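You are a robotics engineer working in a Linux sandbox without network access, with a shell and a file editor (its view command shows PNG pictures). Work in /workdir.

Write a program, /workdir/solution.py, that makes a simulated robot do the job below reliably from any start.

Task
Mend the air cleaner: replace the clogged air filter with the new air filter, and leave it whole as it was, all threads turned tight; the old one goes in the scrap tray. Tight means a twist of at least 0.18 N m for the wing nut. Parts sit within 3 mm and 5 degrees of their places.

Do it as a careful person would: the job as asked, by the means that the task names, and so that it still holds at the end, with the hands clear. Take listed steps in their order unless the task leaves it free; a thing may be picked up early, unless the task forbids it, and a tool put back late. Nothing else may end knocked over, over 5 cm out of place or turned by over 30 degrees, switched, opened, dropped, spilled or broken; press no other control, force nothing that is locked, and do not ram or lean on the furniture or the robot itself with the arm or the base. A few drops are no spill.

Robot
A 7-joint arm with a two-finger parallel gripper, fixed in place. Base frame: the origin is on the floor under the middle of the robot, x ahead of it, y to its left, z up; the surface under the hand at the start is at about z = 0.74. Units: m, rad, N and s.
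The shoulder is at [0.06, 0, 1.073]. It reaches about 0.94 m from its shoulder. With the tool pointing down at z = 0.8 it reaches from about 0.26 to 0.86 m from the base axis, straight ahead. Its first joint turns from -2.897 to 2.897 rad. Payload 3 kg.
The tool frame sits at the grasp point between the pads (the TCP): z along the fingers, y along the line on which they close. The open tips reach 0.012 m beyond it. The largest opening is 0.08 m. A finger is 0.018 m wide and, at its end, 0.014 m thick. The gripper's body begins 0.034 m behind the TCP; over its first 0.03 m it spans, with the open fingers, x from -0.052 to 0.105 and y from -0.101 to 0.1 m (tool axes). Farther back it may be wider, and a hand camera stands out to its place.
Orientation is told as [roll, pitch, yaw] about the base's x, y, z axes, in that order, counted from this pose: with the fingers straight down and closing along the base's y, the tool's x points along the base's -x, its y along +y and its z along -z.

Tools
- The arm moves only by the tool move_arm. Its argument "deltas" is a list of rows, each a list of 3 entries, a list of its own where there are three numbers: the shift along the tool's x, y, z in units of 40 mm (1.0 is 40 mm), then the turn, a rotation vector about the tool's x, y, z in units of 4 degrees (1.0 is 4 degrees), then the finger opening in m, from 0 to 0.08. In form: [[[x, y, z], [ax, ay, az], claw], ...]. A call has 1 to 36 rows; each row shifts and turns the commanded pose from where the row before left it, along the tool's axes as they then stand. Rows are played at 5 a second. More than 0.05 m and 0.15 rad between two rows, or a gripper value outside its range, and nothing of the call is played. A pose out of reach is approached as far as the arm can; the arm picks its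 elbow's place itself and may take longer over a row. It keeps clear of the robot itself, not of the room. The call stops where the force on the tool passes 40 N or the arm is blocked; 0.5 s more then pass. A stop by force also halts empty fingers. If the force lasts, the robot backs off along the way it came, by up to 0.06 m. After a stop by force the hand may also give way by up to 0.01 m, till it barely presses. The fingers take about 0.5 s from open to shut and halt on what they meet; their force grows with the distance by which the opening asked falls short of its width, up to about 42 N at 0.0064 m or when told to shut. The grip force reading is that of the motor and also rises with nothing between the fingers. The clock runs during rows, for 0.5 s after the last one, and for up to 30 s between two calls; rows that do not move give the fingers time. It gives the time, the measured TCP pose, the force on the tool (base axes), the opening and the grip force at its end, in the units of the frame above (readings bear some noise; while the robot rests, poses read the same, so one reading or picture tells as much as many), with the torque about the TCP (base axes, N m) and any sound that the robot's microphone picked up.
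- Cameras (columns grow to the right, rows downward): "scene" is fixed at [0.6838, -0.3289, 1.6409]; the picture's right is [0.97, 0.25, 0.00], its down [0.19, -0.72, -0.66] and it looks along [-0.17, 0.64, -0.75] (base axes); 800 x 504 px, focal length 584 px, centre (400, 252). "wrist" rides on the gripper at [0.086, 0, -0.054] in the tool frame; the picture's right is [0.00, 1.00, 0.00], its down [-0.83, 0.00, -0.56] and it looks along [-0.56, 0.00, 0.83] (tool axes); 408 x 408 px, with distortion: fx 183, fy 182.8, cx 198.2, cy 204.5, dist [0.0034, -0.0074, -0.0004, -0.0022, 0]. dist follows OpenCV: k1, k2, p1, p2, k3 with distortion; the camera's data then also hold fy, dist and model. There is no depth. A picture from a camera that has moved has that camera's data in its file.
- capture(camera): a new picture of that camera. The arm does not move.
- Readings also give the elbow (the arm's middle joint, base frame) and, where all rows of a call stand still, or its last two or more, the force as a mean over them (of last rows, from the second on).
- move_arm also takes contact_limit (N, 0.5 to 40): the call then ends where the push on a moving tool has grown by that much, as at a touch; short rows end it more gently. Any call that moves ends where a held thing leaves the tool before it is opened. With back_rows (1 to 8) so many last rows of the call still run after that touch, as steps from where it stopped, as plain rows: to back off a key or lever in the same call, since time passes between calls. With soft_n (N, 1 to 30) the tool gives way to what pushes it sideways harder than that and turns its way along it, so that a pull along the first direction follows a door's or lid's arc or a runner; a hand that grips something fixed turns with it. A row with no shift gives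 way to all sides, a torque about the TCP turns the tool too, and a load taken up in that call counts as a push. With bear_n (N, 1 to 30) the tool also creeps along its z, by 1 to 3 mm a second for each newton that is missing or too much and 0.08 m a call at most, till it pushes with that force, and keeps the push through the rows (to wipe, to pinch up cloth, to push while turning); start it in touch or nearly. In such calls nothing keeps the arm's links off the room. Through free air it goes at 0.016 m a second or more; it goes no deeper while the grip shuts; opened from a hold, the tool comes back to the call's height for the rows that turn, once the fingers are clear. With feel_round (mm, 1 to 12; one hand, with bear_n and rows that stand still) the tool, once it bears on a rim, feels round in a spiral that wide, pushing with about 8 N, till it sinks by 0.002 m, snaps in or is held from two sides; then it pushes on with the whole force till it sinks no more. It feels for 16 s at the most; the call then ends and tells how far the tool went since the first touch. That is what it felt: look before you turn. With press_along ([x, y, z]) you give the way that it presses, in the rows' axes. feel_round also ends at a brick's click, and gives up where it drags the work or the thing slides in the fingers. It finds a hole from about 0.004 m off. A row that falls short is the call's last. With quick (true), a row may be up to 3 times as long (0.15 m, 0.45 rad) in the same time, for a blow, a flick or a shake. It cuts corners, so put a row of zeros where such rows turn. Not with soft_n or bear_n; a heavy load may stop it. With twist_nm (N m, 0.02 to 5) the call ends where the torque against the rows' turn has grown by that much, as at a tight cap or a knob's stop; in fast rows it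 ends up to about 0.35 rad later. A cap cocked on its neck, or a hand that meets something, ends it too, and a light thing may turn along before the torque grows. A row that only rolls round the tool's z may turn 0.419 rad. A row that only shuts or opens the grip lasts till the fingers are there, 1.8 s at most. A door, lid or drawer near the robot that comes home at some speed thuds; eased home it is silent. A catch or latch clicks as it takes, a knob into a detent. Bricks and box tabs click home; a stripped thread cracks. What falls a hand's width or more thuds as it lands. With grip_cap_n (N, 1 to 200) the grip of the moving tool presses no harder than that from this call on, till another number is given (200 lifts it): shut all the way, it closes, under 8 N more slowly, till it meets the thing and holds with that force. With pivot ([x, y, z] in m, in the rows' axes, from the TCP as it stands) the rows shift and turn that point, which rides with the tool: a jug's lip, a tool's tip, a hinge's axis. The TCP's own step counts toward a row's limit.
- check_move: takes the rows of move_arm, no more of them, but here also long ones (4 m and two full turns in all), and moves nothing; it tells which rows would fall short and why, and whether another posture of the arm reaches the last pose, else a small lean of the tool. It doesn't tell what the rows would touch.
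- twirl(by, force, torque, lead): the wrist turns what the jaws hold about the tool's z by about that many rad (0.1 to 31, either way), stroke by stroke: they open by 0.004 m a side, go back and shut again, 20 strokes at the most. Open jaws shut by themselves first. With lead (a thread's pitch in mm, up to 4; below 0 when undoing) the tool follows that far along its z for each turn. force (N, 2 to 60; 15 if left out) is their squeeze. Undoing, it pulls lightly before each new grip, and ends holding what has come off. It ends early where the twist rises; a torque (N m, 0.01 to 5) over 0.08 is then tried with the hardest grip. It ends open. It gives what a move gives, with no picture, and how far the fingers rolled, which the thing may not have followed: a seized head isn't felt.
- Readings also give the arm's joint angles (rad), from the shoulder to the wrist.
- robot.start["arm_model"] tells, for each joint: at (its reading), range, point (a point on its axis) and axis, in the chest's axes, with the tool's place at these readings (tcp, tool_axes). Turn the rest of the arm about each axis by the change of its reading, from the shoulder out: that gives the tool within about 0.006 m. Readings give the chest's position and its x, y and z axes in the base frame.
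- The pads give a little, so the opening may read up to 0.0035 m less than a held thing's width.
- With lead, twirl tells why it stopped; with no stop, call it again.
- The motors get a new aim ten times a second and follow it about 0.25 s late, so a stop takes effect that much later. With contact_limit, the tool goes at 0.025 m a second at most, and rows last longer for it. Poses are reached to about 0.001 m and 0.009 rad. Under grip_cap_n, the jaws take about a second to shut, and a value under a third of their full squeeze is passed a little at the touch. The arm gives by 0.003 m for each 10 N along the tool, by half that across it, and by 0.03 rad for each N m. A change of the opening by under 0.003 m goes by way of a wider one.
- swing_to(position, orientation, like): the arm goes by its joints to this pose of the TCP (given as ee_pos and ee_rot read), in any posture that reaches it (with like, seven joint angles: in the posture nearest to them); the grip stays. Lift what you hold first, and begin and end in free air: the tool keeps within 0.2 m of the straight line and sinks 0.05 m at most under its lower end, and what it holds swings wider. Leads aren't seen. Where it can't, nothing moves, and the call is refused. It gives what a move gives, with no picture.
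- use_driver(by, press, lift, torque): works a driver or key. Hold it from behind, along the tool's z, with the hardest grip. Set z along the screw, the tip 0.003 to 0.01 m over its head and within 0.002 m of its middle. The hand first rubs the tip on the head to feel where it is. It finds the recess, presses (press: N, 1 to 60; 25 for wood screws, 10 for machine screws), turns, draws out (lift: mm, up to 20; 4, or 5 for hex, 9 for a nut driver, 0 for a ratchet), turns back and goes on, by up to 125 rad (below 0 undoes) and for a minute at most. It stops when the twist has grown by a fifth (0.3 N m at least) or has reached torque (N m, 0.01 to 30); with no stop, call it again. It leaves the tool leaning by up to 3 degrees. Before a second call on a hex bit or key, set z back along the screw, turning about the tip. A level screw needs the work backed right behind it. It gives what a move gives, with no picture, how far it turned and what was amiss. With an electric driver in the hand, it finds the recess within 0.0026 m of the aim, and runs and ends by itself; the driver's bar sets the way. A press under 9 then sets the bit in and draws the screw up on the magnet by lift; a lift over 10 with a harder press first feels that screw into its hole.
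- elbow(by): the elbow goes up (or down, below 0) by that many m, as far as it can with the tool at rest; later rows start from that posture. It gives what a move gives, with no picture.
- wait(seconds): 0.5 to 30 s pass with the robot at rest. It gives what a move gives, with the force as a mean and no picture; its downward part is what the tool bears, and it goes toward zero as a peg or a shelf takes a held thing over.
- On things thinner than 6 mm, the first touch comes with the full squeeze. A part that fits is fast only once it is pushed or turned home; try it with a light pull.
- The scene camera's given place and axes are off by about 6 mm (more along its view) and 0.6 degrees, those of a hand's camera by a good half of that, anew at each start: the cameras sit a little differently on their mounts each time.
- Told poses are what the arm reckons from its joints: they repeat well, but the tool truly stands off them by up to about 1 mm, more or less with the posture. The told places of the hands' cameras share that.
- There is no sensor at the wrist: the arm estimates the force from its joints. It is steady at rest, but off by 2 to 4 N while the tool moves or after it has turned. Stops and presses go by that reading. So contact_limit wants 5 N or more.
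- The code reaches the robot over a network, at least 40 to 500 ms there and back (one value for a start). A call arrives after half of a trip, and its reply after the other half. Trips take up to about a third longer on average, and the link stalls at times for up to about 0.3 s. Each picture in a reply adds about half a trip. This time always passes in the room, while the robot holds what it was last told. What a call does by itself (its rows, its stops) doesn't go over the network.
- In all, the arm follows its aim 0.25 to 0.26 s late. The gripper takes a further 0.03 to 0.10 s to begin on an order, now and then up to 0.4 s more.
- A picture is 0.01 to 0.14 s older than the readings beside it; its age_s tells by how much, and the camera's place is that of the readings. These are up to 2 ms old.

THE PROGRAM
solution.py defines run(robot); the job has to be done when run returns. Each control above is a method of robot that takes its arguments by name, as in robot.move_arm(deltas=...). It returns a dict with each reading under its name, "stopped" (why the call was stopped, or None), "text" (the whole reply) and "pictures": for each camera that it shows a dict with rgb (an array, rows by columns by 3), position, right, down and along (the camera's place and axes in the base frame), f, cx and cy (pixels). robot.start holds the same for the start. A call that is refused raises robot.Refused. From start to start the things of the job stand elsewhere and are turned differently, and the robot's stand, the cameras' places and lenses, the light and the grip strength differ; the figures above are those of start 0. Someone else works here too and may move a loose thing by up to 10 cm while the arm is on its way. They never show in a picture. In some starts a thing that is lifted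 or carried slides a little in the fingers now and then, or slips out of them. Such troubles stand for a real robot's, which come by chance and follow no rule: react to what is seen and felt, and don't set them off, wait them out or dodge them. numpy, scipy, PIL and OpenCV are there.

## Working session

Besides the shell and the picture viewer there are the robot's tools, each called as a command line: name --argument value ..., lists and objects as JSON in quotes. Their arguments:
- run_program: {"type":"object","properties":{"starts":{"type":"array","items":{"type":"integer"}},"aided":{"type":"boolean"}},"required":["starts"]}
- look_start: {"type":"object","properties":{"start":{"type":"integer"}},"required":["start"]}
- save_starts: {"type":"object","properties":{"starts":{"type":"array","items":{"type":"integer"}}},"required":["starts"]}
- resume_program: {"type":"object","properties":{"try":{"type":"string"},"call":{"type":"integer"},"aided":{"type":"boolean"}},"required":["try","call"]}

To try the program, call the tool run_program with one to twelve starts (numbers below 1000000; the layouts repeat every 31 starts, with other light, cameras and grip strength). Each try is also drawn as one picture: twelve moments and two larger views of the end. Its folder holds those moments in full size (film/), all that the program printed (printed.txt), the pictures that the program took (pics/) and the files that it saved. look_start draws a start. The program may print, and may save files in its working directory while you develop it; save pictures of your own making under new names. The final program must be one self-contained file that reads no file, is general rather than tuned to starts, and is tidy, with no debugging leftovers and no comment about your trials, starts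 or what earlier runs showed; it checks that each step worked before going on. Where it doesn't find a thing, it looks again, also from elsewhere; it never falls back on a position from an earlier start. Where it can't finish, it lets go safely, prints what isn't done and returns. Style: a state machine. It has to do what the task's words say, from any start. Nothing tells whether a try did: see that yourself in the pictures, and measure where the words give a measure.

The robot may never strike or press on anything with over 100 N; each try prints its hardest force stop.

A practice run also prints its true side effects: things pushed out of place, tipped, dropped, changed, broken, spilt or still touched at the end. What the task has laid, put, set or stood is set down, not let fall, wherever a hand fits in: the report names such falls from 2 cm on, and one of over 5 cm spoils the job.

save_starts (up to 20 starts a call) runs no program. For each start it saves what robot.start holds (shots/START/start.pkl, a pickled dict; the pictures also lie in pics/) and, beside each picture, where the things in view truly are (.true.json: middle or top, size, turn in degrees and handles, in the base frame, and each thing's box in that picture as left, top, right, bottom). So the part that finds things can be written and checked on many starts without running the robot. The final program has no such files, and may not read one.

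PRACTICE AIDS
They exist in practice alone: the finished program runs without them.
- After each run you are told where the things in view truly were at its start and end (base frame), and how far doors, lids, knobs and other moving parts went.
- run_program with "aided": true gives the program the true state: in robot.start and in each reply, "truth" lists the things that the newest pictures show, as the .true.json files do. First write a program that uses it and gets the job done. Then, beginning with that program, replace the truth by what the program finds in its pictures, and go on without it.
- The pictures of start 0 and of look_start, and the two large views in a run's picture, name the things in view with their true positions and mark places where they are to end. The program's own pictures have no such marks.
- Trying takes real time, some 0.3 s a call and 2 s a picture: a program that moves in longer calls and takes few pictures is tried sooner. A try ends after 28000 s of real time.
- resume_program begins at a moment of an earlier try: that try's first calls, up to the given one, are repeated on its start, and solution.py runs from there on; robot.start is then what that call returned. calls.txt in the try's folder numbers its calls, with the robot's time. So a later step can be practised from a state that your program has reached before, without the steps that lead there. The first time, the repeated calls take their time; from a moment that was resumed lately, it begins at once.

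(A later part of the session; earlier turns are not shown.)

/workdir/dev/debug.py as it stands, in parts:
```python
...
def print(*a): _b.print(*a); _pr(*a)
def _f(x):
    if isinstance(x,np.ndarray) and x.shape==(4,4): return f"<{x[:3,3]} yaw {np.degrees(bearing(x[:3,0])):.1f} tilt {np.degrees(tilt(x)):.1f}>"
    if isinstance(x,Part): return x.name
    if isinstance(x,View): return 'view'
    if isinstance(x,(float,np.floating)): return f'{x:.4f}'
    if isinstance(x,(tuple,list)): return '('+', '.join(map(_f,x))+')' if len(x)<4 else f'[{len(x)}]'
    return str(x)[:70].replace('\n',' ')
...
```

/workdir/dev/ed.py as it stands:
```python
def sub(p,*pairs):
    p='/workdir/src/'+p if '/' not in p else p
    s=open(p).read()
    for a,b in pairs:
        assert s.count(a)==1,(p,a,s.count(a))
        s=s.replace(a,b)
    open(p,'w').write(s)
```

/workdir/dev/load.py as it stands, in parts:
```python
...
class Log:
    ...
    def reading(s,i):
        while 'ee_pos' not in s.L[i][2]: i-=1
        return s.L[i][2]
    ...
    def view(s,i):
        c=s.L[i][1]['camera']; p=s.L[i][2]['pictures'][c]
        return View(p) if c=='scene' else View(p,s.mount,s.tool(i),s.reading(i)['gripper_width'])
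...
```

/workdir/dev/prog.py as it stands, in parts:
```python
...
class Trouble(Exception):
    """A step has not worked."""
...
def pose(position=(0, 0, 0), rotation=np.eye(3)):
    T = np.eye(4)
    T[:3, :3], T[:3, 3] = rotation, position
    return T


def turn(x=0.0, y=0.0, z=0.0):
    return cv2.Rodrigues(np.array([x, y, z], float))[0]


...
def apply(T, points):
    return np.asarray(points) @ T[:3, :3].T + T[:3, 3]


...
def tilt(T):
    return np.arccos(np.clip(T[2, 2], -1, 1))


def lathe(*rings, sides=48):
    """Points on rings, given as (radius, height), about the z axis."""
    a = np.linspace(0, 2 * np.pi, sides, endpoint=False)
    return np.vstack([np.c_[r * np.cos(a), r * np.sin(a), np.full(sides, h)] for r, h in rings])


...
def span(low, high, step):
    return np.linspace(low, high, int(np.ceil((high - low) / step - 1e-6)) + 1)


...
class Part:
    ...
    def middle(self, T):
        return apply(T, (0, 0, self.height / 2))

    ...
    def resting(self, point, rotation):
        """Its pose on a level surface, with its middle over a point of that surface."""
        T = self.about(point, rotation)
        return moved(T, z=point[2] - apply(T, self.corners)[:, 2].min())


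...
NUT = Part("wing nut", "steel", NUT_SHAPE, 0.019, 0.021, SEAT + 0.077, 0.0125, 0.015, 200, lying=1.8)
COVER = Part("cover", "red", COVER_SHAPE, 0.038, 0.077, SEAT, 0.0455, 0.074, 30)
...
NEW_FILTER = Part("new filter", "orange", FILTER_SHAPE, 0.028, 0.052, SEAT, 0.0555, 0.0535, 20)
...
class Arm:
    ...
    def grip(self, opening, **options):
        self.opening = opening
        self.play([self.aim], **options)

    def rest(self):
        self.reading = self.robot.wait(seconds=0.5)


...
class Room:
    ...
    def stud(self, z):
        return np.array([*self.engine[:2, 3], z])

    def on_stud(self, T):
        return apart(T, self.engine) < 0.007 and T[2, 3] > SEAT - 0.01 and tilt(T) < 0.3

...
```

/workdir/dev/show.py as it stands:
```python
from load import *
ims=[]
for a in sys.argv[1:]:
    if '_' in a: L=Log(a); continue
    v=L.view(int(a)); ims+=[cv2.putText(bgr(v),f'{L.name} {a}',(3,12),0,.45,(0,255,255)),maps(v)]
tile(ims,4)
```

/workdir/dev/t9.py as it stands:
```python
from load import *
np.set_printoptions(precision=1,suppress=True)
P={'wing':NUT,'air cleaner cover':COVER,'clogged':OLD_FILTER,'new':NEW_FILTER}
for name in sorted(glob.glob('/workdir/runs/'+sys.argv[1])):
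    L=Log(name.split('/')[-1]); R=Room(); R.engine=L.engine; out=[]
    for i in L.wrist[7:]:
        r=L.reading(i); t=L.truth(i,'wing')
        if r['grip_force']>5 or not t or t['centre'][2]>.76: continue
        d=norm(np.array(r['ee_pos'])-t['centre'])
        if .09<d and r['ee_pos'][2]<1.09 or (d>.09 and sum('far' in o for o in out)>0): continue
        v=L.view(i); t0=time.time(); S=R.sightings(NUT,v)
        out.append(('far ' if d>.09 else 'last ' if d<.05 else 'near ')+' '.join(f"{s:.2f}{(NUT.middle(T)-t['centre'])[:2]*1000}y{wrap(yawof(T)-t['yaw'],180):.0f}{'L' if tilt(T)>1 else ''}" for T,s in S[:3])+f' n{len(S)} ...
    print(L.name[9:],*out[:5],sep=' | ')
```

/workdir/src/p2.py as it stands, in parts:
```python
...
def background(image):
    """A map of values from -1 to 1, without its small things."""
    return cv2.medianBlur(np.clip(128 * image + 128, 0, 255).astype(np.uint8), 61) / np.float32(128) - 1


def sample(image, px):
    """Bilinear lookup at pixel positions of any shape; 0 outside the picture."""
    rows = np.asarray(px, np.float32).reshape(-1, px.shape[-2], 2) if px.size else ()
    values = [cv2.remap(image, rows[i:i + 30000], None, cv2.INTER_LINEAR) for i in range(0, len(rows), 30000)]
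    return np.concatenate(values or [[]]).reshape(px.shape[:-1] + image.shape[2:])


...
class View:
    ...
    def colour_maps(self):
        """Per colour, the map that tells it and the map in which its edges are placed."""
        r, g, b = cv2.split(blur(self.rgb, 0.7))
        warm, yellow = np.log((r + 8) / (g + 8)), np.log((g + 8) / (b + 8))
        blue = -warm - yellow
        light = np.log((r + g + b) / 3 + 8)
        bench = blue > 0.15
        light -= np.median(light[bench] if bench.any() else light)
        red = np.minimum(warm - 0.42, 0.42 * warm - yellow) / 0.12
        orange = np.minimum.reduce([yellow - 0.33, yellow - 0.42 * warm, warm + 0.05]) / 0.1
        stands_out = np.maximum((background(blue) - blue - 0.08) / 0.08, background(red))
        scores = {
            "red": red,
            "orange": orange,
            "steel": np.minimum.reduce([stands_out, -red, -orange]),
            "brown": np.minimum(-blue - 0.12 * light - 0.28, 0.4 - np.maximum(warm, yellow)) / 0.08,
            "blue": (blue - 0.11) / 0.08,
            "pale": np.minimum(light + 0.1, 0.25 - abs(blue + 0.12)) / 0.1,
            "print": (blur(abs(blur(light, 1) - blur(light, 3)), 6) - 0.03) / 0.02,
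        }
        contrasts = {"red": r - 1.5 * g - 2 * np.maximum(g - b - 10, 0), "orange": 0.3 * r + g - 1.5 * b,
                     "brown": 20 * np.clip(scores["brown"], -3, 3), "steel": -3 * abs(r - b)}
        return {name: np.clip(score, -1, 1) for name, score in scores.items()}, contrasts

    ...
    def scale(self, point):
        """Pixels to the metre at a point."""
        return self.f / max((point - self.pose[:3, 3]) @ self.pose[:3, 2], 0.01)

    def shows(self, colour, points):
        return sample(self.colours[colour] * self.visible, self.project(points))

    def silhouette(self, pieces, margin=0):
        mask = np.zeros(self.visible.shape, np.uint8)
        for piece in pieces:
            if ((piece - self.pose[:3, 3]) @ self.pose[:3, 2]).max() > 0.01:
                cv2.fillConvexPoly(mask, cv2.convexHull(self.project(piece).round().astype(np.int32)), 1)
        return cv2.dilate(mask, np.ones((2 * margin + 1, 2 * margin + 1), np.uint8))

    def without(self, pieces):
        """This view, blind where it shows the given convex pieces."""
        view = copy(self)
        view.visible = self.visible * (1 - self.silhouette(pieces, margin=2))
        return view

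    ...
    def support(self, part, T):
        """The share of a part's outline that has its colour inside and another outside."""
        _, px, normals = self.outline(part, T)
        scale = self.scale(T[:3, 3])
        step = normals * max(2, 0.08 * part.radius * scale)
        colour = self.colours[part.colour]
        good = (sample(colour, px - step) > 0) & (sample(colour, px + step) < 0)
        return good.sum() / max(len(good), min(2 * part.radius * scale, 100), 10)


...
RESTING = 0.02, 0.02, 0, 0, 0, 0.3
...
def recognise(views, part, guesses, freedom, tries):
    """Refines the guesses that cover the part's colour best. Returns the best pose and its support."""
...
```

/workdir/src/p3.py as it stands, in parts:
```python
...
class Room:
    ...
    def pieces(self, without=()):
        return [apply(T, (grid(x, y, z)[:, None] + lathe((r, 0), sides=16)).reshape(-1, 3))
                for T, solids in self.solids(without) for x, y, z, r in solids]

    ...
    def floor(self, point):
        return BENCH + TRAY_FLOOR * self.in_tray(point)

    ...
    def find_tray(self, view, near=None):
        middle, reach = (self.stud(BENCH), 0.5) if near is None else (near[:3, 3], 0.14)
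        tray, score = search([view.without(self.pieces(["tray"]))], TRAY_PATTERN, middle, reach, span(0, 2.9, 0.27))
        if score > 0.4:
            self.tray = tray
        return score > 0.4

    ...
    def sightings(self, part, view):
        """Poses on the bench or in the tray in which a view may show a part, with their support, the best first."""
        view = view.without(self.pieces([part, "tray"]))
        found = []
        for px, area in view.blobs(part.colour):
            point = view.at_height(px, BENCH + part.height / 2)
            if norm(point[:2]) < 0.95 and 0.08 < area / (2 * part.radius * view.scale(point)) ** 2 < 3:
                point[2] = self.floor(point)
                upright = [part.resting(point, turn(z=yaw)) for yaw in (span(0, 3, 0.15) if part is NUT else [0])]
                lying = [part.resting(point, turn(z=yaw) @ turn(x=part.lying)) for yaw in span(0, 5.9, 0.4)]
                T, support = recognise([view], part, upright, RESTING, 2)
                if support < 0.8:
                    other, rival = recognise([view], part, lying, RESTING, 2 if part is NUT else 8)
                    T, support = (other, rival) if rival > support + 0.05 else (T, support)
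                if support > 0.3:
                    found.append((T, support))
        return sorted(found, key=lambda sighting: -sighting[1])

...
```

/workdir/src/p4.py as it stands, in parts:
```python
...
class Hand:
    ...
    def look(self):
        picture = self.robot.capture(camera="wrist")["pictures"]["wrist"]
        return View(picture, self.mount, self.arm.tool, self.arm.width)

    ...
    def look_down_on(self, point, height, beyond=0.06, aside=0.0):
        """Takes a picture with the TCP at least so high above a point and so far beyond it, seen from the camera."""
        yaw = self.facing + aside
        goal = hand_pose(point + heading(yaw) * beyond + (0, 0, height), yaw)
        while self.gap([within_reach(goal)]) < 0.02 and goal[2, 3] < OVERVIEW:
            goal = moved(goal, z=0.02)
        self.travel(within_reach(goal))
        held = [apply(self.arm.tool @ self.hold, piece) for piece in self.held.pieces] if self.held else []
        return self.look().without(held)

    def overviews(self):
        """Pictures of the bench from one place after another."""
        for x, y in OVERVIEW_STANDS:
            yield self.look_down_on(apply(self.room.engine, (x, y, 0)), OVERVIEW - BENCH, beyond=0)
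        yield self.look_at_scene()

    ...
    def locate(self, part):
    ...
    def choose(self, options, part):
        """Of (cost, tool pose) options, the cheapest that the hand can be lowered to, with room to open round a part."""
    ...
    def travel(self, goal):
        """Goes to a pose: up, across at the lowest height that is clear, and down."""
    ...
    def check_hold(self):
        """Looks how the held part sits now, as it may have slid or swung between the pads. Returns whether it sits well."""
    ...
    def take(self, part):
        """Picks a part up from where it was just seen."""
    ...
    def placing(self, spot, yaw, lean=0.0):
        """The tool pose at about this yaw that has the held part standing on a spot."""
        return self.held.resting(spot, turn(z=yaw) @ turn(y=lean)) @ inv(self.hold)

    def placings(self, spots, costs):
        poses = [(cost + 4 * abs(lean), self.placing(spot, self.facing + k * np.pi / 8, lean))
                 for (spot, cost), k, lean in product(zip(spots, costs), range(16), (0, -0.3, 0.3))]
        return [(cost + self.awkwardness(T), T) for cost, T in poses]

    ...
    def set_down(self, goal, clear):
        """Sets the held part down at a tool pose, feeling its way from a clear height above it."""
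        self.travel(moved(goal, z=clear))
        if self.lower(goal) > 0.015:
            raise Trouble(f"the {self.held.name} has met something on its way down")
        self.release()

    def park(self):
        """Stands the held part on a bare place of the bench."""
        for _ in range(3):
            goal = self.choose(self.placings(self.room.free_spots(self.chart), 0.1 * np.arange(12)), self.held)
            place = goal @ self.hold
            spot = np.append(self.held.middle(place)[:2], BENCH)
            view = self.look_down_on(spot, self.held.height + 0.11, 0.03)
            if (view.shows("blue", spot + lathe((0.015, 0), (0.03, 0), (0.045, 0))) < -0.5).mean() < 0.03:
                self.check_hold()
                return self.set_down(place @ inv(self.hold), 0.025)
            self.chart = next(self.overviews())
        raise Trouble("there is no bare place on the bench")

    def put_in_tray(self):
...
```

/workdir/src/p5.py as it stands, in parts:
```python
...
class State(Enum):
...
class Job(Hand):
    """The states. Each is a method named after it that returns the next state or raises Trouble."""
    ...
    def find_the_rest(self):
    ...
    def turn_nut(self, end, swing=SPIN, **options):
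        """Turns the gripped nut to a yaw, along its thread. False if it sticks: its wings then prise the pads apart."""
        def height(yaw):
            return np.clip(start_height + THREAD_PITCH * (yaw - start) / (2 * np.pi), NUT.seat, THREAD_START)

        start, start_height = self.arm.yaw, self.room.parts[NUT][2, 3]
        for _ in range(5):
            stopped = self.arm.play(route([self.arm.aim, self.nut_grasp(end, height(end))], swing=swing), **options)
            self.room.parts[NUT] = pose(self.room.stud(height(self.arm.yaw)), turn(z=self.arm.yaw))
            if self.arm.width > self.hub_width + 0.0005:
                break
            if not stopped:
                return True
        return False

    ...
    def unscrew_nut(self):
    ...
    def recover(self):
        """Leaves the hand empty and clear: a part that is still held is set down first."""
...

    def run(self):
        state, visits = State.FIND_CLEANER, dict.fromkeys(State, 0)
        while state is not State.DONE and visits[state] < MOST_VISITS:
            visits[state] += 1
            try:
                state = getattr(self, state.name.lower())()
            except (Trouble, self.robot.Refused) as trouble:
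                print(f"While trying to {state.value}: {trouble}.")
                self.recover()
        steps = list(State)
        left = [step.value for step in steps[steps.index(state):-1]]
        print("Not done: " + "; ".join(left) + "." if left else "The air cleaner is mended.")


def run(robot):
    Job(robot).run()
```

View /workdir/dev/a.png

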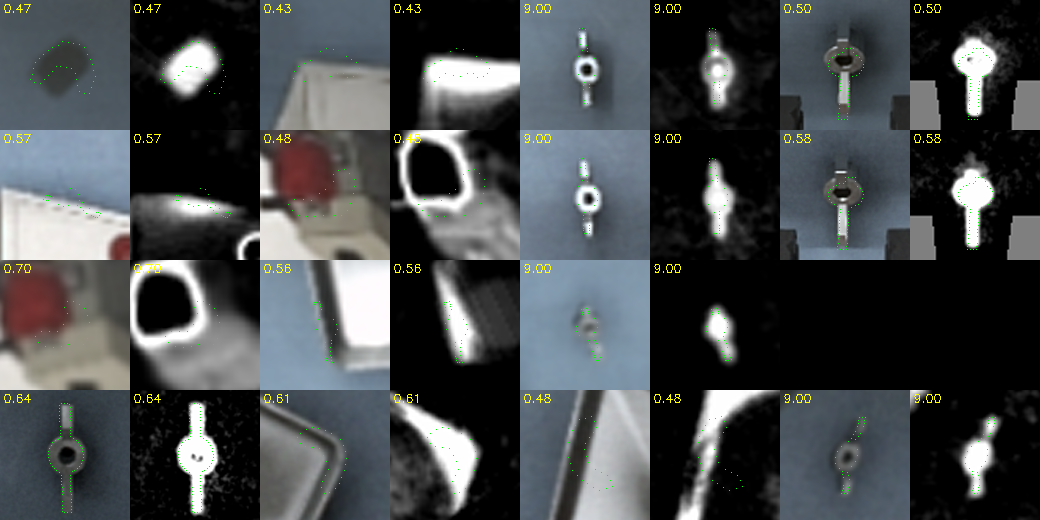

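```bash
cd /workdir/dev && export OMP_NUM_THREADS=1 && python - <<'E'
from ed import sub
sub('p2.py',('''        stands_out = np.maximum((background(blue) - blue - 0.08) / 0.08, background(red))
''','''        gleam = np.maximum(light - background(light), 0)
        stands_out = np.maximum((background(blue) - blue + 0.2 * gleam - 0.09) / 0.08, background(red))
'''),
('''        step = normals * max(2, 0.08 * part.radius * scale)
        colour = self.colours[part.colour]
        good = (sample(colour, px - step) > 0) & (sample(colour, px + step) < 0)
''','''        inside, outside = px - normals * (0.5 + 0.06 * part.radius * scale), px + normals * (1 + 0.0025 * scale)
        good = (sample(self.colours[part.colour], inside) > 0) & (sample(self.colours[part.colour], outside) < 0)
'''))
sub('p3.py',('''        view = view.without(self.pieces([part, "tray"]))
        found = []''','''        view = view.without(self.pieces([part] if part is NUT else [part, "tray"]))
        found = []'''))
sub('/workdir/dev/t9.py',("R.engine=L.engine; out=[]","R.engine=L.engine; out=[]; R.find_tray(L.view(L.wrist[7])) or R.find_tray(L.view(L.wrist[6]))"))
E
python t9.py '010_*'; ./build.sh dev
```

```text
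1 | far 0.92[0.8 1.8]y-1 0.52[-496.   418.3]y-2L 0.47[175.9 129.3]y44L n4 0.4s | last 0.87[-0.9  0.8]y-7 n1 0.0s
10 | far 0.53[ 130.1 -171.1]y45L 0.52[379.8 440.1]y3L 0.45[4.2 4.3]y-1 n9 0.8s | last 0.97[ 0.  -0.4]y1 n1 0.1s
2 | far 0.56[-1.1  3.6]y-18L 0.49[-148.4  597.3]y-21L 0.46[121.1 -99. ]y23L n5 0.5s | last 0.93[ 0.2 -0.7]y3 n1 0.0s
20 | near 0.97[ 0.5 -0.3]y1 0.43[ 14.3 231.5]y-47L 0.33[17.2 96.6]y13 n3 0.3s | far 0.60[1.9 1.1]y-5 0.50[-22.1 420.1]y-60 0.46[127.9  44.6]y22L n6 0.4s | near 0.98[ 0.7 -0.6]y1 n1 0.1s | last 0.95[ 0.2 -0.2]y-1 n1 0.2s
21 | far 0.50[-159.3  692. ]y-3L 0.47[-1.   0.8]y11 n2 0.5s | near 0.98[-0.8 -1.6]y0 n1 0.1s | near 0.92[-0.1 -0. ]y-2 n1 0.1s | near 0.96[-0.8 -0.5]y-0 n1 0.0s | near 0.97[-0.6 -0.5]y-1 n1 0.1s
23 | far 0.77[ 0.6 -2. ]y0 0.67[530.  -52.9]y-2L 0.55[ -32.2 -135.8]y62 n6 0.8s | last 0.92[-0.6  0.6]y-1 n1 0.2s
4 | far 0.71[-0.6  1.2]y-8 0.68[129.5 281. ]y-36L 0.35[-200.4  496. ]y61 n7 0.5s
5 | near 0.97[0.1 0.6]y-1 n1 0.0s | far 0.76[-2.2  1.4]y-6 0.38[-206.2 -100. ]y-73 0.30[-673.4  119.8]y8L n3 0.3s
6 | far 1.00[-0.2  0.7]y1 0.53[211.2 -32.5]y43L 0.48[ 48.7 357.4]y-66L n4 0.6s | last 0.94[-0.4 -0.6]y2 n1 0.1s
7 | far 0.50[ 3.3 -1.5]y2 0.48[189.  496.5]y-56 0.42[221.8 -29.8]y23L n3 0.4s
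8 | far 0.56[-2.   4.5]y10 0.33[-314.3  368.5]y85L n2 0.6s | last 0.69[-0.3  2.8]y-10 n1 0.1s
9 | far 0.97[ 0.4 -0.8]y-2 0.46[172.5 127.9]y46L 0.45[-138.9  -53.1]y-85 n5 0.6s | last 0.77[-1.   2.3]y-3 n1 0.2s
1329 solution.py
```

```bash
cd /workdir/dev && export OMP_NUM_THREADS=1 && python - <<'E'
from ed import sub
sub('p2.py',('''        inside, outside = px - normals * (0.5 + 0.06 * part.radius * scale), px + normals * (1 + 0.0025 * scale)
''','''        inside, outside = px - normals * (0.8 + 0.05 * part.radius * scale), px + normals * (1.6 + 0.002 * scale)
'''))
sub('p3.py',('''            if norm(point[:2]) < 0.95 and 0.08 < area / (2 * part.radius * view.scale(point)) ** 2 < 3:
                point[2] = self.floor(point)
                upright = [part.resting(point, turn(z=yaw)) for yaw in (span(0, 3, 0.15) if part is NUT else [0])]
                lying = [part.resting(point, turn(z=yaw) @ turn(x=part.lying)) for yaw in span(0, 5.9, 0.4)]
                T, support = recognise([view], part, upright, RESTING, 2)
                if support < 0.8:
                    other, rival = recognise([view], part, lying, RESTING, 2 if part is NUT else 8)
                    T, support = (other, rival) if rival > support + 0.05 else (T, support)
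                if support > 0.3:
                    found.append((T, support))
''','''            if norm(point[:2]) > 0.97 or not 0.08 < area / (2 * part.radius * view.scale(point)) ** 2 < 3:
                continue
            if part is NUT and view.shows("blue", point + lathe((0.028, 0))).mean() < 0.2:
                continue
            point[2] = self.floor(point)
            upright = [part.resting(point, turn(z=yaw)) for yaw in (span(0, 3, 0.15) if part is NUT else [0])]
            lying = [part.resting(point, turn(z=yaw) @ turn(x=part.lying)) for yaw in span(0, 5.9, 0.4)]
            T, support = recognise([view], part, upright, RESTING, 2)
            if support < 0.9:
                other, rival = recognise([view], part, lying, RESTING, 6)
                T, support = (other, rival) if rival > support + 0.05 else (T, support)
            if support > 0.3:
                found.append((T, support))
'''))
E
python t9.py '010_*' | cut -c1-150; ./build.sh dev
```

```text
1 | far 0.90[1.1 1.6]y-1 0.34[-142.8  -50.3]y82L n2 0.4s | last 0.85[-0.9  0.8]y-7 n1 0.2s
10 | far 0.61[ 0.4 -1.2]y19L 0.38[-47.2 140.3]y-87 0.36[196.2 544.1]y-71L n3 0.4s | last 0.97[ 0.  -0.4]y1 n1 0.0s
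2 | far 0.64[-1.1  3.6]y-18L 0.49[-148.4  597.3]y-21L n2 0.6s | last 0.93[ 0.1 -0.7]y2 n1 0.0s
20 | near 0.97[ 0.5 -0.3]y1 0.59[-299.8  318.5]y51L 0.43[ 14.3 231.5]y-47L n4 0.5s | far 0.68[1.9 1.1]y-5 0.54[-332.2  221.5]y-9L 0.41[ 53.7 -37.5]y-7
21 | far 0.67[ 4.7 -2.2]y14L n1 0.4s | near 0.98[-0.8 -1.6]y0 n1 0.0s | near 0.92[-0.1 -0. ]y-2 n1 0.1s | near 0.96[-0.8 -0.5]y-0 n1 0.0s | near 0.97[
23 | far 0.82[ 0.6 -2. ]y0 0.57[456.  163.8]y-88L 0.33[-0.8 72.9]y-55L n3 0.4s | last 0.92[-0.6  0.6]y-1 n1 0.2s
4 | far 0.68[-0.6  1.2]y-8 0.33[-150.5 -205. ]y79 0.32[-240.6  246. ]y89L n3 0.3s
5 | near 0.97[0.1 0.6]y-1 n1 0.0s | far 0.78[-2.2  1.4]y-6 0.41[-676.3  123.3]y63L n2 0.4s
6 | far 1.00[-0.2  0.7]y1 0.48[-239.5  527.7]y-69L 0.32[-138.9   65.4]y81L n3 0.3s | last 0.94[-0.4 -0.6]y2 n1 0.0s
7 | far 0.61[ 3.3 -1.5]y2 0.50[-217.2  520.1]y34L n2 0.4s
8 | far 0.64[-0.7  0.1]y13 0.39[-142.4  -50.7]y81L n2 0.5s | last 0.69[-0.3  2.8]y-10 n1 0.2s
9 | far 0.97[ 0.4 -0.8]y-2 0.47[-138.9  -53.1]y-85 0.31[-521.7  198.9]y-30L n3 0.4s | last 0.75[-1.   2.3]y-3 n1 0.2s
1332 solution.py
```

run_program --starts '[4,5,21,10]' --aided true

```text
start 4: the program ran to its end; ended at 516 s after 288 calls; force stops 0; side effects: none; picture: runs/012_start4/film.png
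truly, at the start (base frame, m): new air filter middle [0.431, 0.242, 0.766], turned -98.0 degrees; air cleaner cover middle [0.612, 0.206, 0.853], turned -45.0 degrees; wing nut middle [0.612, 0.206, 0.902], turned -45.0 degrees; scrap top [0.585, 0.147, 0.744], turned 138.0 degrees
truly, at the end (base frame, m): new air filter middle [0.612, 0.205, 0.841], turned -98.0 degrees; air cleaner cover middle [0.54, 0.15, 0.781], turned 141.0 degrees; wing nut middle [0.497, 0.375, 0.75], turned 45.0 degrees; clogged air filter middle [0.608, 0.12, 0.77], turned -45.0 degrees; scrap top [0.581, 0.143, 0.744], turned 139.0 degrees; scrap tray middle [0.581, 0.143, 0.756], turned 139.0 degrees
While trying to fit the cover: the arm stopped: stopped in row 9: the held thing left the tool; the commanded pose is now the measured one.
While trying to fit the cover: there is no bare place on the bench.
While trying to fit the cover: there is no room for the hand at the cover.
While trying to fit the cover: there is no room for the hand at the cover.
While trying to fit the cover: there is no room for the hand at the cover.
While trying to fit the cover: there is no room for the hand at the cover.
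While trying to fit the cover: there is no room for the hand at the cover.
While trying to fit the cover: there is no room for the hand at the cover.
While trying to fit the cover: there is no room for the hand at the cover.
While trying to fit the cover: there is no room for the hand at the cover.
Not done: fit the cover; start the wing nut on its thread; tighten the wing nut; check the finished work.

start 5: the program ran to its end; ended at 503 s after 276 calls; force stops 0; side effects: none; picture: runs/012_start5/film.png
truly, at the start (base frame, m): new air filter middle [0.07, 0.77, 0.766], turned -99.0 degrees; air cleaner cover middle [0.287, 0.678, 0.853], turned 0.0 degrees; wing nut middle [0.287, 0.678, 0.902], turned 0.0 degrees; scrap top [0.261, 0.59, 0.744], turned -130.0 degrees; scrap tray middle [0.261, 0.59, 0.756], turned -130.0 degrees
truly, at the end (base frame, m): air cleaner cover middle [0.287, 0.678, 0.853], turned 2.0 degrees; wing nut middle [0.287, 0.678, 0.902], turned 133.0 degrees; clogged air filter middle [0.26, 0.593, 0.77], turned 0.0 degrees; scrap top [0.261, 0.59, 0.744], turned -130.0 degrees; scrap tray middle [0.261, 0.59, 0.756], turned -130.0 degrees
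While trying to fit the cover: the cover is no longer where it was.
The wing nut holds a twist of 0.48 N m.
The air cleaner is mended.

start 21: the program ran to its end; ended at 449 s after 285 calls; force stops 0; side effects: none; picture: runs/012_start21/film.png
truly, at the start (base frame, m): new air filter middle [0.37, 0.321, 0.766], turned 72.0 degrees; air cleaner cover middle [0.612, 0.206, 0.853], turned -45.0 degrees; wing nut middle [0.612, 0.206, 0.902], turned -45.0 degrees; scrap top [0.545, 0.186, 0.744], turned 90.0 degrees; scrap tray middle [0.545, 0.186, 0.756], turned 90.0 degrees
truly, at the end (base frame, m): air cleaner cover middle [0.613, 0.206, 0.853], turned -50.0 degrees; wing nut middle [0.612, 0.206, 0.902], turned 90.0 degrees; clogged air filter middle [0.535, 0.171, 0.77], turned -51.0 degrees; scrap top [0.545, 0.186, 0.744], turned 90.0 degrees; scrap tray middle [0.545, 0.186, 0.756], turned 90.0 degrees
While trying to fit the cover: the cover is no longer where it was.
The wing nut holds a twist of 0.45 N m.
The air cleaner is mended.

start 10: the program ran to its end; ended at 447 s after 266 calls; force stops 0; side effects: none; picture: runs/012_start10/film.png
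truly, at the start (base frame, m): new air filter middle [0.581, -0.171, 0.766], turned 140.0 degrees; air cleaner cover middle [0.578, -0.237, 0.853], turned -90.0 degrees; wing nut middle [0.578, -0.237, 0.902], turned -90.0 degrees; scrap top [0.603, -0.497, 0.744], turned -90.0 degrees
truly, at the end (base frame, m): air cleaner cover middle [0.577, -0.237, 0.853], turned -90.0 degrees; wing nut middle [0.578, -0.237, 0.902], turned 40.0 degrees; clogged air filter middle [0.608, -0.496, 0.77], turned -90.0 degrees; scrap top [0.603, -0.497, 0.744], turned -90.0 degrees; scrap tray middle [0.603, -0.497, 0.756], turned -90.0 degrees
The wing nut holds a twist of 0.37 N m.
The air cleaner is mended.
```

```bash
cd /workdir/dev && export OMP_NUM_THREADS=1 && python ev.py 012_start4 | cut -c1-700; grep -n -m1 "left the tool" ../runs/012_start4/trace.txt | cut -d: -f1 | xargs -I{} awk 'NR>={}-4 && NR<={}+32' ../runs/012_start4/trace.txt | cut -c1-190
```

```text
== 012_start4
   #99 nut HELD [0. 0. 6.] t3; #105 nut [0.497 0.375 0.75 ] t0; #116 cover HELD [-2.  0. 37.] t0; #123 cover [0.753 0.037 0.778] t0; #136 old HELD [-1.  0. 29.] t0; #142 old [0.591 0.127 0.77 ] t0; #153 new HELD [-1. -0. 27.] t0; #161 new [0.612 0.205 0.841] t0; 
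  #169 !! [0.7056, 0.0963, 0.9973] w0.0 heard: thud stopped in row 9: the held thing left the too
   #174 cover [0.679 0.081 0.785] t78; #187 cover HELD [32.  0. 16.] t61; #189 cover HELD [30.  0. 15.] t61; #218 cover [0.54  0.15  0.781] t90; #218 old [0.608 0.12  0.77 ] t0; #218 tray [0.581 0.143 0.756] t0;
   #166 t281 r8 {'contact_limit': 5.5} [0.7525, 0.0373, 0.8143] [0.002, 0.005, 0.773] F [-1.4, -0.8, 0.5] Mz 0.11 w 0.0621 q7 -0.677
   #167 t283 r1 {'grip_cap_n': 30} [0.7523, 0.0373, 0.8142] [0.002, 0.005, 0.773] F [-0.9, -0.7, 0.6] Mz 0.02 w 0.0453 q7 -0.677
   #168 t284 r2  [0.7523, 0.0372, 0.834] [0.002, 0.005, 0.773] F [0.2, -0.3, 0.1] Mz -0.06 w 0.0453 q7 -0.679
 lift(cover, 0.0200) -> None <[-0.0004  0.      0.0742] yaw 180.0 tilt 179.7> [0.0s]
   #169 t286 r13  [0.7056, 0.0963, 0.9973] [0.0, 0.0, 0.777] F [-0.1, 1.8, 1.7] Mz -0.05 w 0.0 q7 -0.597 heard: thud stopped in row 9: the held thing left the tool; the commanded pose is now
While trying to fit the cover: the arm stopped: stopped in row 9: the held thing left the tool; the commanded pose is now the measured one.
   #170 t288 r0 {'seconds': 0.5} [0.7063, 0.0923, 0.9959] [0.0, 0.004, 0.773] F [-0.2, 0.1, 1.0] Mz -0.05 w 0.0 q7 -0.599
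   #171 t289 r1  [0.7063, 0.0923, 0.9959] [0.0, 0.004, 0.773] F [-0.1, 0.1, 1.2] Mz -0.04 w 0.016 q7 -0.599
   #172 t290 r1  [0.7063, 0.0923, 0.9959] [0.0, 0.004, 0.773] F [-0.3, 0.3, 1.2] Mz -0.05 w 0.016 q7 -0.599
   #173 t292 r9  [0.5607, 0.1553, 1.0993] [-0.002, 0.002, 0.771] F [0.5, -0.3, 0.7] Mz -0.05 w 0.016 q7 -0.483
   #174 pic wrist new:[0.612, 0.205, 0.841]y-98.0t0 air:[0.679, 0.081, 0.785]y-103.0t78 wing:[0.497, 0.375, 0.75]y45.0t0 clogged:[0.591, 0.127, 0.77]y-45.0t0 scrap:[0.584, 0.147, 0.756]y139.
 sightings(cover) -> ((<[0.7124 0.0553 0.778 ] yaw -131.2 tilt 90.0>, 1.0000))  [0.1s]
   #175 t296 r12  [0.7272, 0.1224, 0.9087] [-0.002, 0.002, 0.771] F [-0.5, 0.5, 1.2] Mz 0.0 w 0.016 q7 -0.538
   #176 pic wrist new:[0.612, 0.205, 0.841]y-98.0t0 air:[0.679, 0.081, 0.785]y-103.0t78 wing:[0.497, 0.375, 0.75]y45.0t0 clogged:[0.591, 0.127, 0.77]y-45.0t0 scrap:[0.584, 0.147, 0.756]y139.
 sightings(cover) -> ((<[0.7106 0.0544 0.778 ] yaw -129.5 tilt 90.0>, 0.8295))  [0.2s]
   #177 t299 r10  [0.6839, 0.0807, 0.9076] [0.0, -0.004, -0.225] F [2.1, -1.3, 1.5] Mz 0.07 w 0.016 q7 0.333
   #178 pic wrist new:[0.612, 0.205, 0.841]y-98.0t0 air:[0.679, 0.081, 0.785]y-103.0t78 wing:[0.497, 0.375, 0.75]y45.0t0 clogged:[0.591, 0.127, 0.77]y-45.0t0 scrap:[0.584, 0.147, 0.756]y139.
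   #179 t304 r17  [0.6841, 0.0812, 0.9084] [0.002, -0.002, 1.777] F [-2.0, 0.8, 1.5] Mz -0.06 w 0.016 q7 -1.541
   #180 pic wrist new:[0.612, 0.205, 0.841]y-98.0t0 air:[0.679, 0.081, 0.785]y-103.0t78 wing:[0.497, 0.375, 0.75]y45.0t0 clogged:[0.591, 0.127, 0.77]y-45.0t0 scrap:[0.584, 0.147, 0.756]y139.
 recognise (<[0.7077 0.0562 0.7781] yaw -127.8 tilt 79.5>, 0.9641)
 find_tumbled(cover, (view, view, view), [0.6834 0.0806 0.778 ]) -> <[0.7077 0.0562 0.7781] yaw -127.8 tilt 79.5>  [1.1s]
 examine(cover, [0.6834 0.0806 0.778 ]) -> <[0.7077 0.0562 0.7781] yaw -127.8 tilt 79.5>  [1.5s]
 choose([246], cover) -> <[0.6513 0.1021 0.7916] yaw -39.1 tilt 163.5>  [0.4s]
   #181 t309 r10  [0.6515, 0.1025, 0.8588] [-0.002, 0.29, 2.458] F [-2.6, 1.3, 0.7] Mz 0.0 w 0.0618 q7 -1.71
   #182 pic wrist new:[0.612, 0.205, 0.841]y-98.0t0 air:[0.679, 0.081, 0.785]y-103.0t78 wing:[0.497, 0.375, 0.75]y45.0t0 clogged:[0.591, 0.127, 0.77]y-45.0t0 scrap:[0.584, 0.147, 0.756]y139.
 follow <[0.7077 0.0562 0.7781] yaw -127.8 tilt 79.5> (<[0.708  0.0561 0.7781] yaw -127.5 tilt 79.5>, 0.9833)
   #183 t313 r17 {'contact_limit': 5.5} [0.6517, 0.102, 0.7913] [-0.003, 0.29, 2.456] F [1.9, 0.0, -0.2] Mz 0.03 w 0.0618 q7 -1.592
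   #184 t315 r1 {'grip_cap_n': 30} [0.6517, 0.1018, 0.7914] [-0.002, 0.29, 2.456] F [1.8, -0.4, -0.5] Mz 0.02 w 0.0419 q7 -1.592
   #185 t316 r2  [0.6513, 0.1014, 0.8111] [-0.002, 0.288, 2.456] F [1.3, 0.2, -1.3] Mz -0.12 w 0.0419 q7 -1.627
 lift(cover, 0.0200) -> None <[0.0654 0.     0.0334] yaw 180.0 tilt 117.1> [0.0s]
 choose([576], cover) -> <[0.3776 0.3395 0.8214] yaw -135.6 tilt 134.3>  [0.0s]
   #186 t321 r20  [0.3917, 0.3522, 0.9273] [0.002, 0.002, 0.778] F [3.2, -1.4, -0.4] Mz -0.07 w 0.0419 q7 0.058
   #187 pic wrist new:[0.612, 0.205, 0.841]y-98.0t0 air:[0.369, 0.33, 0.911]y-176.0t61 wing:[0.497, 0.375, 0.75]y45.0t0 clogged:[0.591, 0.127, 0.77]y-45.0t0 scrap:[0.584, 0.147, 0.756]y139.0
   #188 t325 r14  [0.5616, 0.1551, 1.1002] [0.0, 0.004, 0.778] F [3.5, -0.8, -0.5] Mz -0.12 w 0.0419 q7 -0.49
   #189 pic wrist new:[0.612, 0.205, 0.841]y-98.0t0 air:[0.54, 0.134, 1.085]y-176.0t61 wing:[0.497, 0.375, 0.75]y45.0t0 scrap:[0.584, 0.147, 0.756]y139.0t0
 choose([576], cover) -> <[0.3777 0.2546 0.8214] yaw -135.6 tilt 134.3>  [0.0s]
   #190 t329 r12  [0.3916, 0.2694, 0.9276] [-0.002, -0.002, 0.777] F [3.2, -1.0, 0.1] Mz 0.04 w 0.0419 q7 -0.157
```

View /workdir/runs/012_start4/film.png

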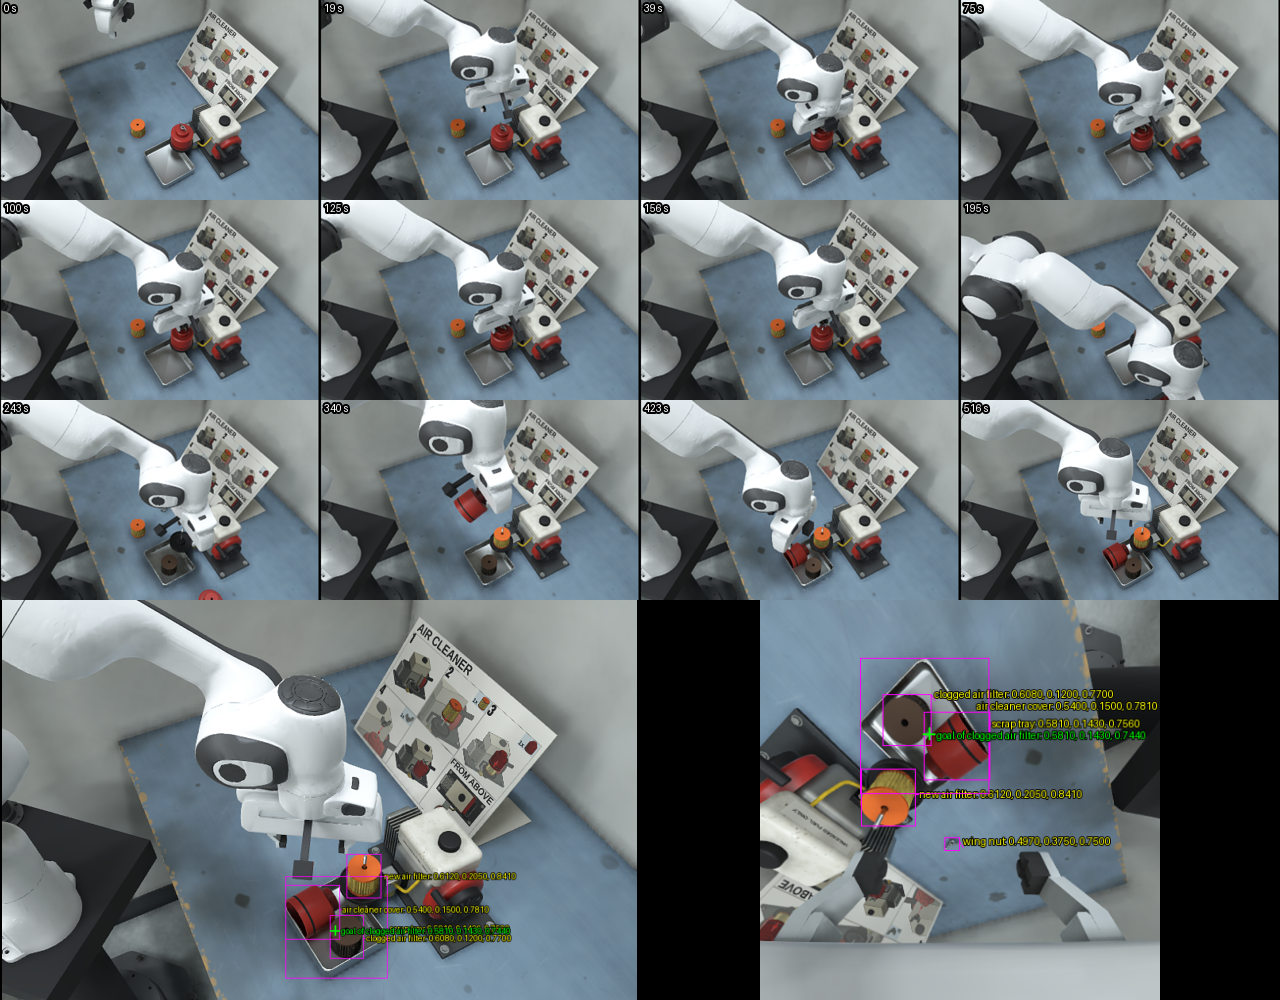

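```bash
cd /workdir/dev && export OMP_NUM_THREADS=1 && python show.py 012_start4 187 189
```

```text
(no output)
```

View /workdir/dev/a.png

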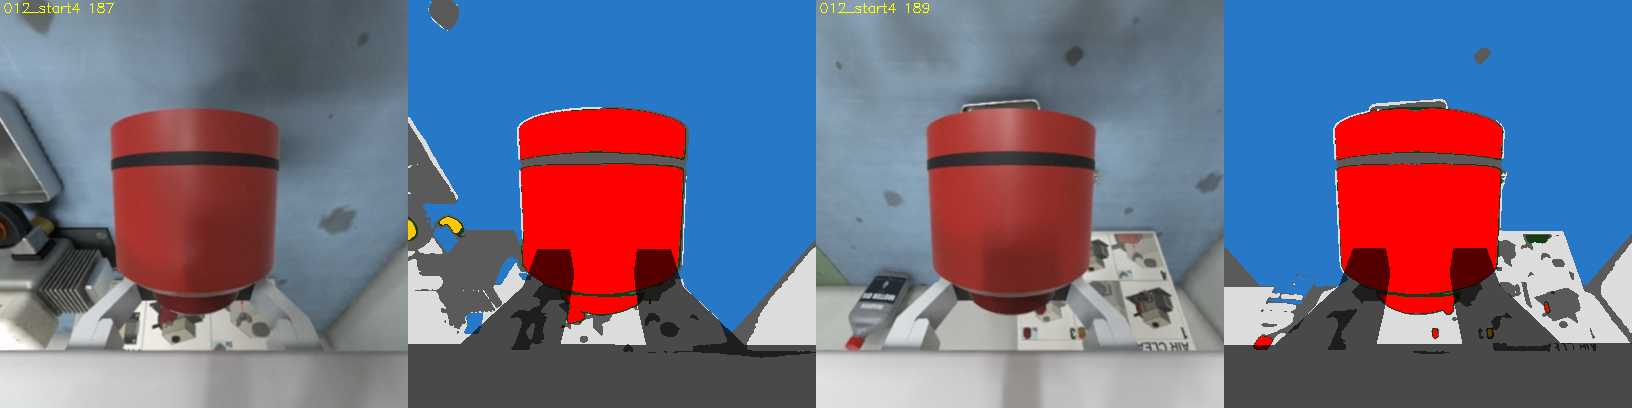

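```bash
cd /workdir/dev && export OMP_NUM_THREADS=1 && python - <<'E'
from ed import sub
sub('p2.py',('''    def without(self, pieces):''','''    def without(self, pieces, margin=2):'''),('self.silhouette(pieces, margin=2)','self.silhouette(pieces, margin)'))
sub('p4.py',('return self.look().without(held)','return self.look().without(held, margin=14)'),
('''            if (view.shows("blue", spot + lathe((0.015, 0), (0.03, 0), (0.045, 0))) < -0.5).mean() < 0.03:
                self.check_hold()
                return self.set_down(place @ inv(self.hold), 0.025)
            self.chart = next(self.overviews())
        raise Trouble("there is no bare place on the bench")
''','''            patch = spot + lathe((0.015, 0), (0.03, 0), (0.045, 0))
            if (view.shows("blue", patch) < -0.5).mean() < 0.03:
                self.check_hold()
                return self.set_down(place @ inv(self.hold), 0.025)
            self.chart = self.chart.without([patch])
        raise Trouble("there is no bare place on the bench")
'''),
('''        for _ in range(3):
            goal = self.choose(self.placings(self.room.free''','''        for _ in range(5):
            goal = self.choose(self.placings(self.room.free'''))
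sub('p5.py',('''    def run(self):
        state, visits = State.FIND_CLEANER, dict.fromkeys(State, 0)
''','''    def run(self, state):
        visits = dict.fromkeys(State, 0)
'''),('Job(robot).run()','Job(robot).run(State.FIND_CLEANER)'))
E
cat > mk.py <<'E'
"""mk.py TRY body.py : builds a dev solution that restores the job's knowledge from a logged try and runs body(job)."""
from load import *
import os
L=Log(sys.argv[1])
facing=[L.reading(i)['ee_rot'][2] for i in L.wrist if abs(L.reading(i)['ee_pos'][2]-.95)<.005][0]
open('/workdir/dev/x_cur.py','w').write(f'''
def _run(robot):
    j=Job(robot); j.mount=np.array({L.mount.tolist()}); j.room.engine=np.array({L.engine.tolist()}); j.facing={facing}
    j.arm.opening=0 if robot.start['grip_force']>5 else j.arm.width
    body(j)
def setup(j,fitted):
    j.room.parts={{p:pose(j.room.stud(p.seat)) for p in fitted}}
    j.find_the_rest()
def true(j,name):
    for n,k,o in j.robot.log[::-1]:
        if n=='capture': return [t for t in o['truth'] if t['name'].startswith(name)]
def drop(j,T,turned=0):
    j.travel(T); j.held=None; j.arm.grip(min(j.arm.width+.02,.08)); j.arm.rest(); j.recover()
ARGS={sys.argv[3:]}
'''+open(sys.argv[2]).read())
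os.system('/workdir/dev/build.sh dev dev/x_cur.py')
E
cat > b_nut.py <<'E'
def body(j):
    setup(j,[NEW_FILTER,COVER])
    for x,y in eval(ARGS[0]):
        T=j.locate(NUT); print('located',_f(T),NUT.middle(T),true(j,'wing'))
        if tilt(T)>.5: break
        j.take(NUT) if not j.room.on_stud(T) else j.unscrew_nut()
        drop(j,j.placing(apply(j.room.engine,(x,y,.18)),j.facing))
    else:
        T=j.locate(NUT); print('located',_f(T),NUT.middle(T),true(j,'wing'))
E
grep -B3 -E '^ (fit_cover|fit_new_filter|scrap_old_filter|remove_cover|remove_nut)' ../runs/012_start10/trace.txt | cut -c1-60 | grep -E '====|pic|State' ; awk '/^   #/{n=$1} /=====/{print n,$1,$3}' ../runs/012_start10/trace.txt | tr '\n' ';'; python mk.py 012_start10 b_nut.py '[(0.001,0),(0.005,0),(0,-0.014),(0,-0.024),(0,-0.038)]'
```

```text
 remove_nut() -> State.REMOVE_NUT ========= [0.6s]
   #102 pic wrist new:[0.581, -0.171, 0.766]y140.0t0 air:[0.
 remove_nut() -> State.REMOVE_COVER ========= [0.3s]
 remove_cover() -> State.REMOVE_COVER ========= [0.9s]
   #121 pic wrist new:[0.581, -0.171, 0.766]y140.0t0 air:[0.
 remove_cover() -> State.SCRAP_OLD_FILTER ========= [0.6s]
 scrap_old_filter() -> State.SCRAP_OLD_FILTER ========= [1.3
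   #140 pic wrist new:[0.581, -0.171, 0.766]y140.0t0 air:[0.
 scrap_old_filter() -> State.FIT_NEW_FILTER ========= [1.1s]
 fit_new_filter() -> State.FIT_NEW_FILTER ========= [1.6s]
 fit_new_filter() -> State.FIT_COVER ========= [0.1s]
 fit_cover() -> State.FIT_COVER ========= [0.4s]
 fit_cover() -> State.START_NUT ========= [0.2s]
#14 find_cleaner() State.FIND_THE_REST;#19 find_the_rest() State.REMOVE_NUT;#100 remove_nut() State.REMOVE_NUT;#102 remove_nut() State.REMOVE_COVER;#117 remove_cover() State.REMOVE_COVER;#121 remove_cover() State.SCRAP_OLD_FILTER;#136 scrap_old_filter() State.SCRAP_OLD_FILTER;#140 scrap_old_filter() State.FIT_NEW_FILTER;#157 fit_new_filter() State.FIT_NEW_FILTER;#159 fit_new_filter() State.FIT_COVER;#172 fit_cover() State.FIT_COVER;#174 fit_cover() State.START_NUT;#201 start_nut() State.TIGHTEN_NUT;#258 tighten_nut() State.INSPECT;#266 inspect() State.DONE;1356 solution.py
```

resume_program --try "012_start10" --call 174 --aided true

```text
start 10: the program ran to its end; ended at 329 s after 30 calls; force stops 0; side effects: none; picture: runs/013_start10/film.png
truly, at the start (base frame, m): new air filter middle [0.581, -0.171, 0.766], turned 140.0 degrees; air cleaner cover middle [0.578, -0.237, 0.853], turned -90.0 degrees; wing nut middle [0.578, -0.237, 0.902], turned -90.0 degrees; scrap top [0.603, -0.497, 0.744], turned -90.0 degrees
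truly, at the end (base frame, m): air cleaner cover middle [0.577, -0.237, 0.854], turned -90.0 degrees; wing nut middle [0.603, -0.066, 0.746], turned 119.0 degrees; clogged air filter middle [0.608, -0.496, 0.77], turned -90.0 degrees; scrap top [0.603, -0.497, 0.744], turned -90.0 degrees; scrap tray middle [0.603, -0.497, 0.756], turned -90.0 degrees; air cleaner leaflet middle [0.816, 0.084, 0.873], turned -104.0 degrees
located <[ 0.436 -0.277  0.74 ] yaw 5.3 tilt 0.0> [ 0.436  -0.277   0.7505] [{'name': 'wing nut', 'centre': [0.437, -0.278, 0.75], 'size': [0.038, 0.013, 0.021], 'yaw': 0.0, 'tilt': 0, 'foot_top_z': [0.74, 0.761]}]
located <[ 0.5776 -0.2368  0.898 ] yaw 179.9 tilt 0.0> [ 0.5776 -0.2368  0.9085] [{'name': 'wing nut', 'centre': [0.578, -0.237, 0.908], 'size': [0.038, 0.013, 0.021], 'yaw': 0.0, 'tilt': 0, 'foot_top_z': [0.898, 0.919]}]
CRASH  self.room.parts[NUT][2, 3] > NUT.seat + 0.003 and self.nut_comes_off():
                                                         ~~~~~~~~~~~~~~~~~~^^
  File "solution.py", line 1203, in nut_comes_off
    raise Trouble("the wing nut has slipped out")
<run_path>.Trouble: the wing nut has slipped out
```

```bash
cd /workdir/dev && grep -E '^   #(2[4-9]|30) ' ../runs/013_start10/trace.txt | cut -c1-260; tail -3 ../runs/013_start10/calls.txt | cut -c1-150; ls ../runs/013_start10/pics | head -4
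```

```text
   #24 pic wrist air:[0.577, -0.237, 0.854]y-90.0t0 wing:[0.578, -0.237, 0.908]y0.0t0 clogged:[0.608, -0.496, 0.77]y-90.0t0 scrap:[0.603, -0.497, 0.756]y-90.0t0
   #25 t322 r4  [0.5771, -0.237, 0.9426] [-0.002, -0.002, 0.004] F [0.6, -0.4, 0.8] Mz 0.14 w 0.0506 q7 -0.096
   #26 t324 r8 {'contact_limit': 5.5} [0.5769, -0.2372, 0.9131] [-0.002, 0.0, -0.003] F [-0.1, 0.1, 1.2] Mz -0.05 w 0.0506 q7 -0.042
   #27 t325 r1 {'grip_cap_n': 200} [0.5769, -0.2366, 0.9132] [0.0, 0.0, -0.003] F [-0.5, 2.2, 1.2] Mz -0.06 w 0.0123 q7 -0.042
   #28 t327 r4  [0.572, -0.2468, 0.9122] [0.002, 0.004, 1.564] F [-10.6, -17.1, 1.3] Mz -0.41 w 0.0244 q7 -1.454
   #29 t328 r1  [0.5726, -0.2471, 0.9143] [0.005, 0.004, 1.573] F [-9.2, -18.2, -0.6] Mz -0.07 w 0.0238 q7 -1.466
   #30 t329 r4 {'contact_limit': 8} [0.5776, -0.2364, 0.9203] [-0.002, -0.004, 1.58] F [0.3, 0.0, 1.0] Mz -0.06 w 0.0 q7 -1.463 stopped in row 4: the held thing left the tool; the commanded pose is now the measured one
202 326.6 s move_arm
203 327.5 s move_arm
204 328.8 s move_arm
209_wrist.json
209_wrist.png
211_wrist.json
211_wrist.png
```

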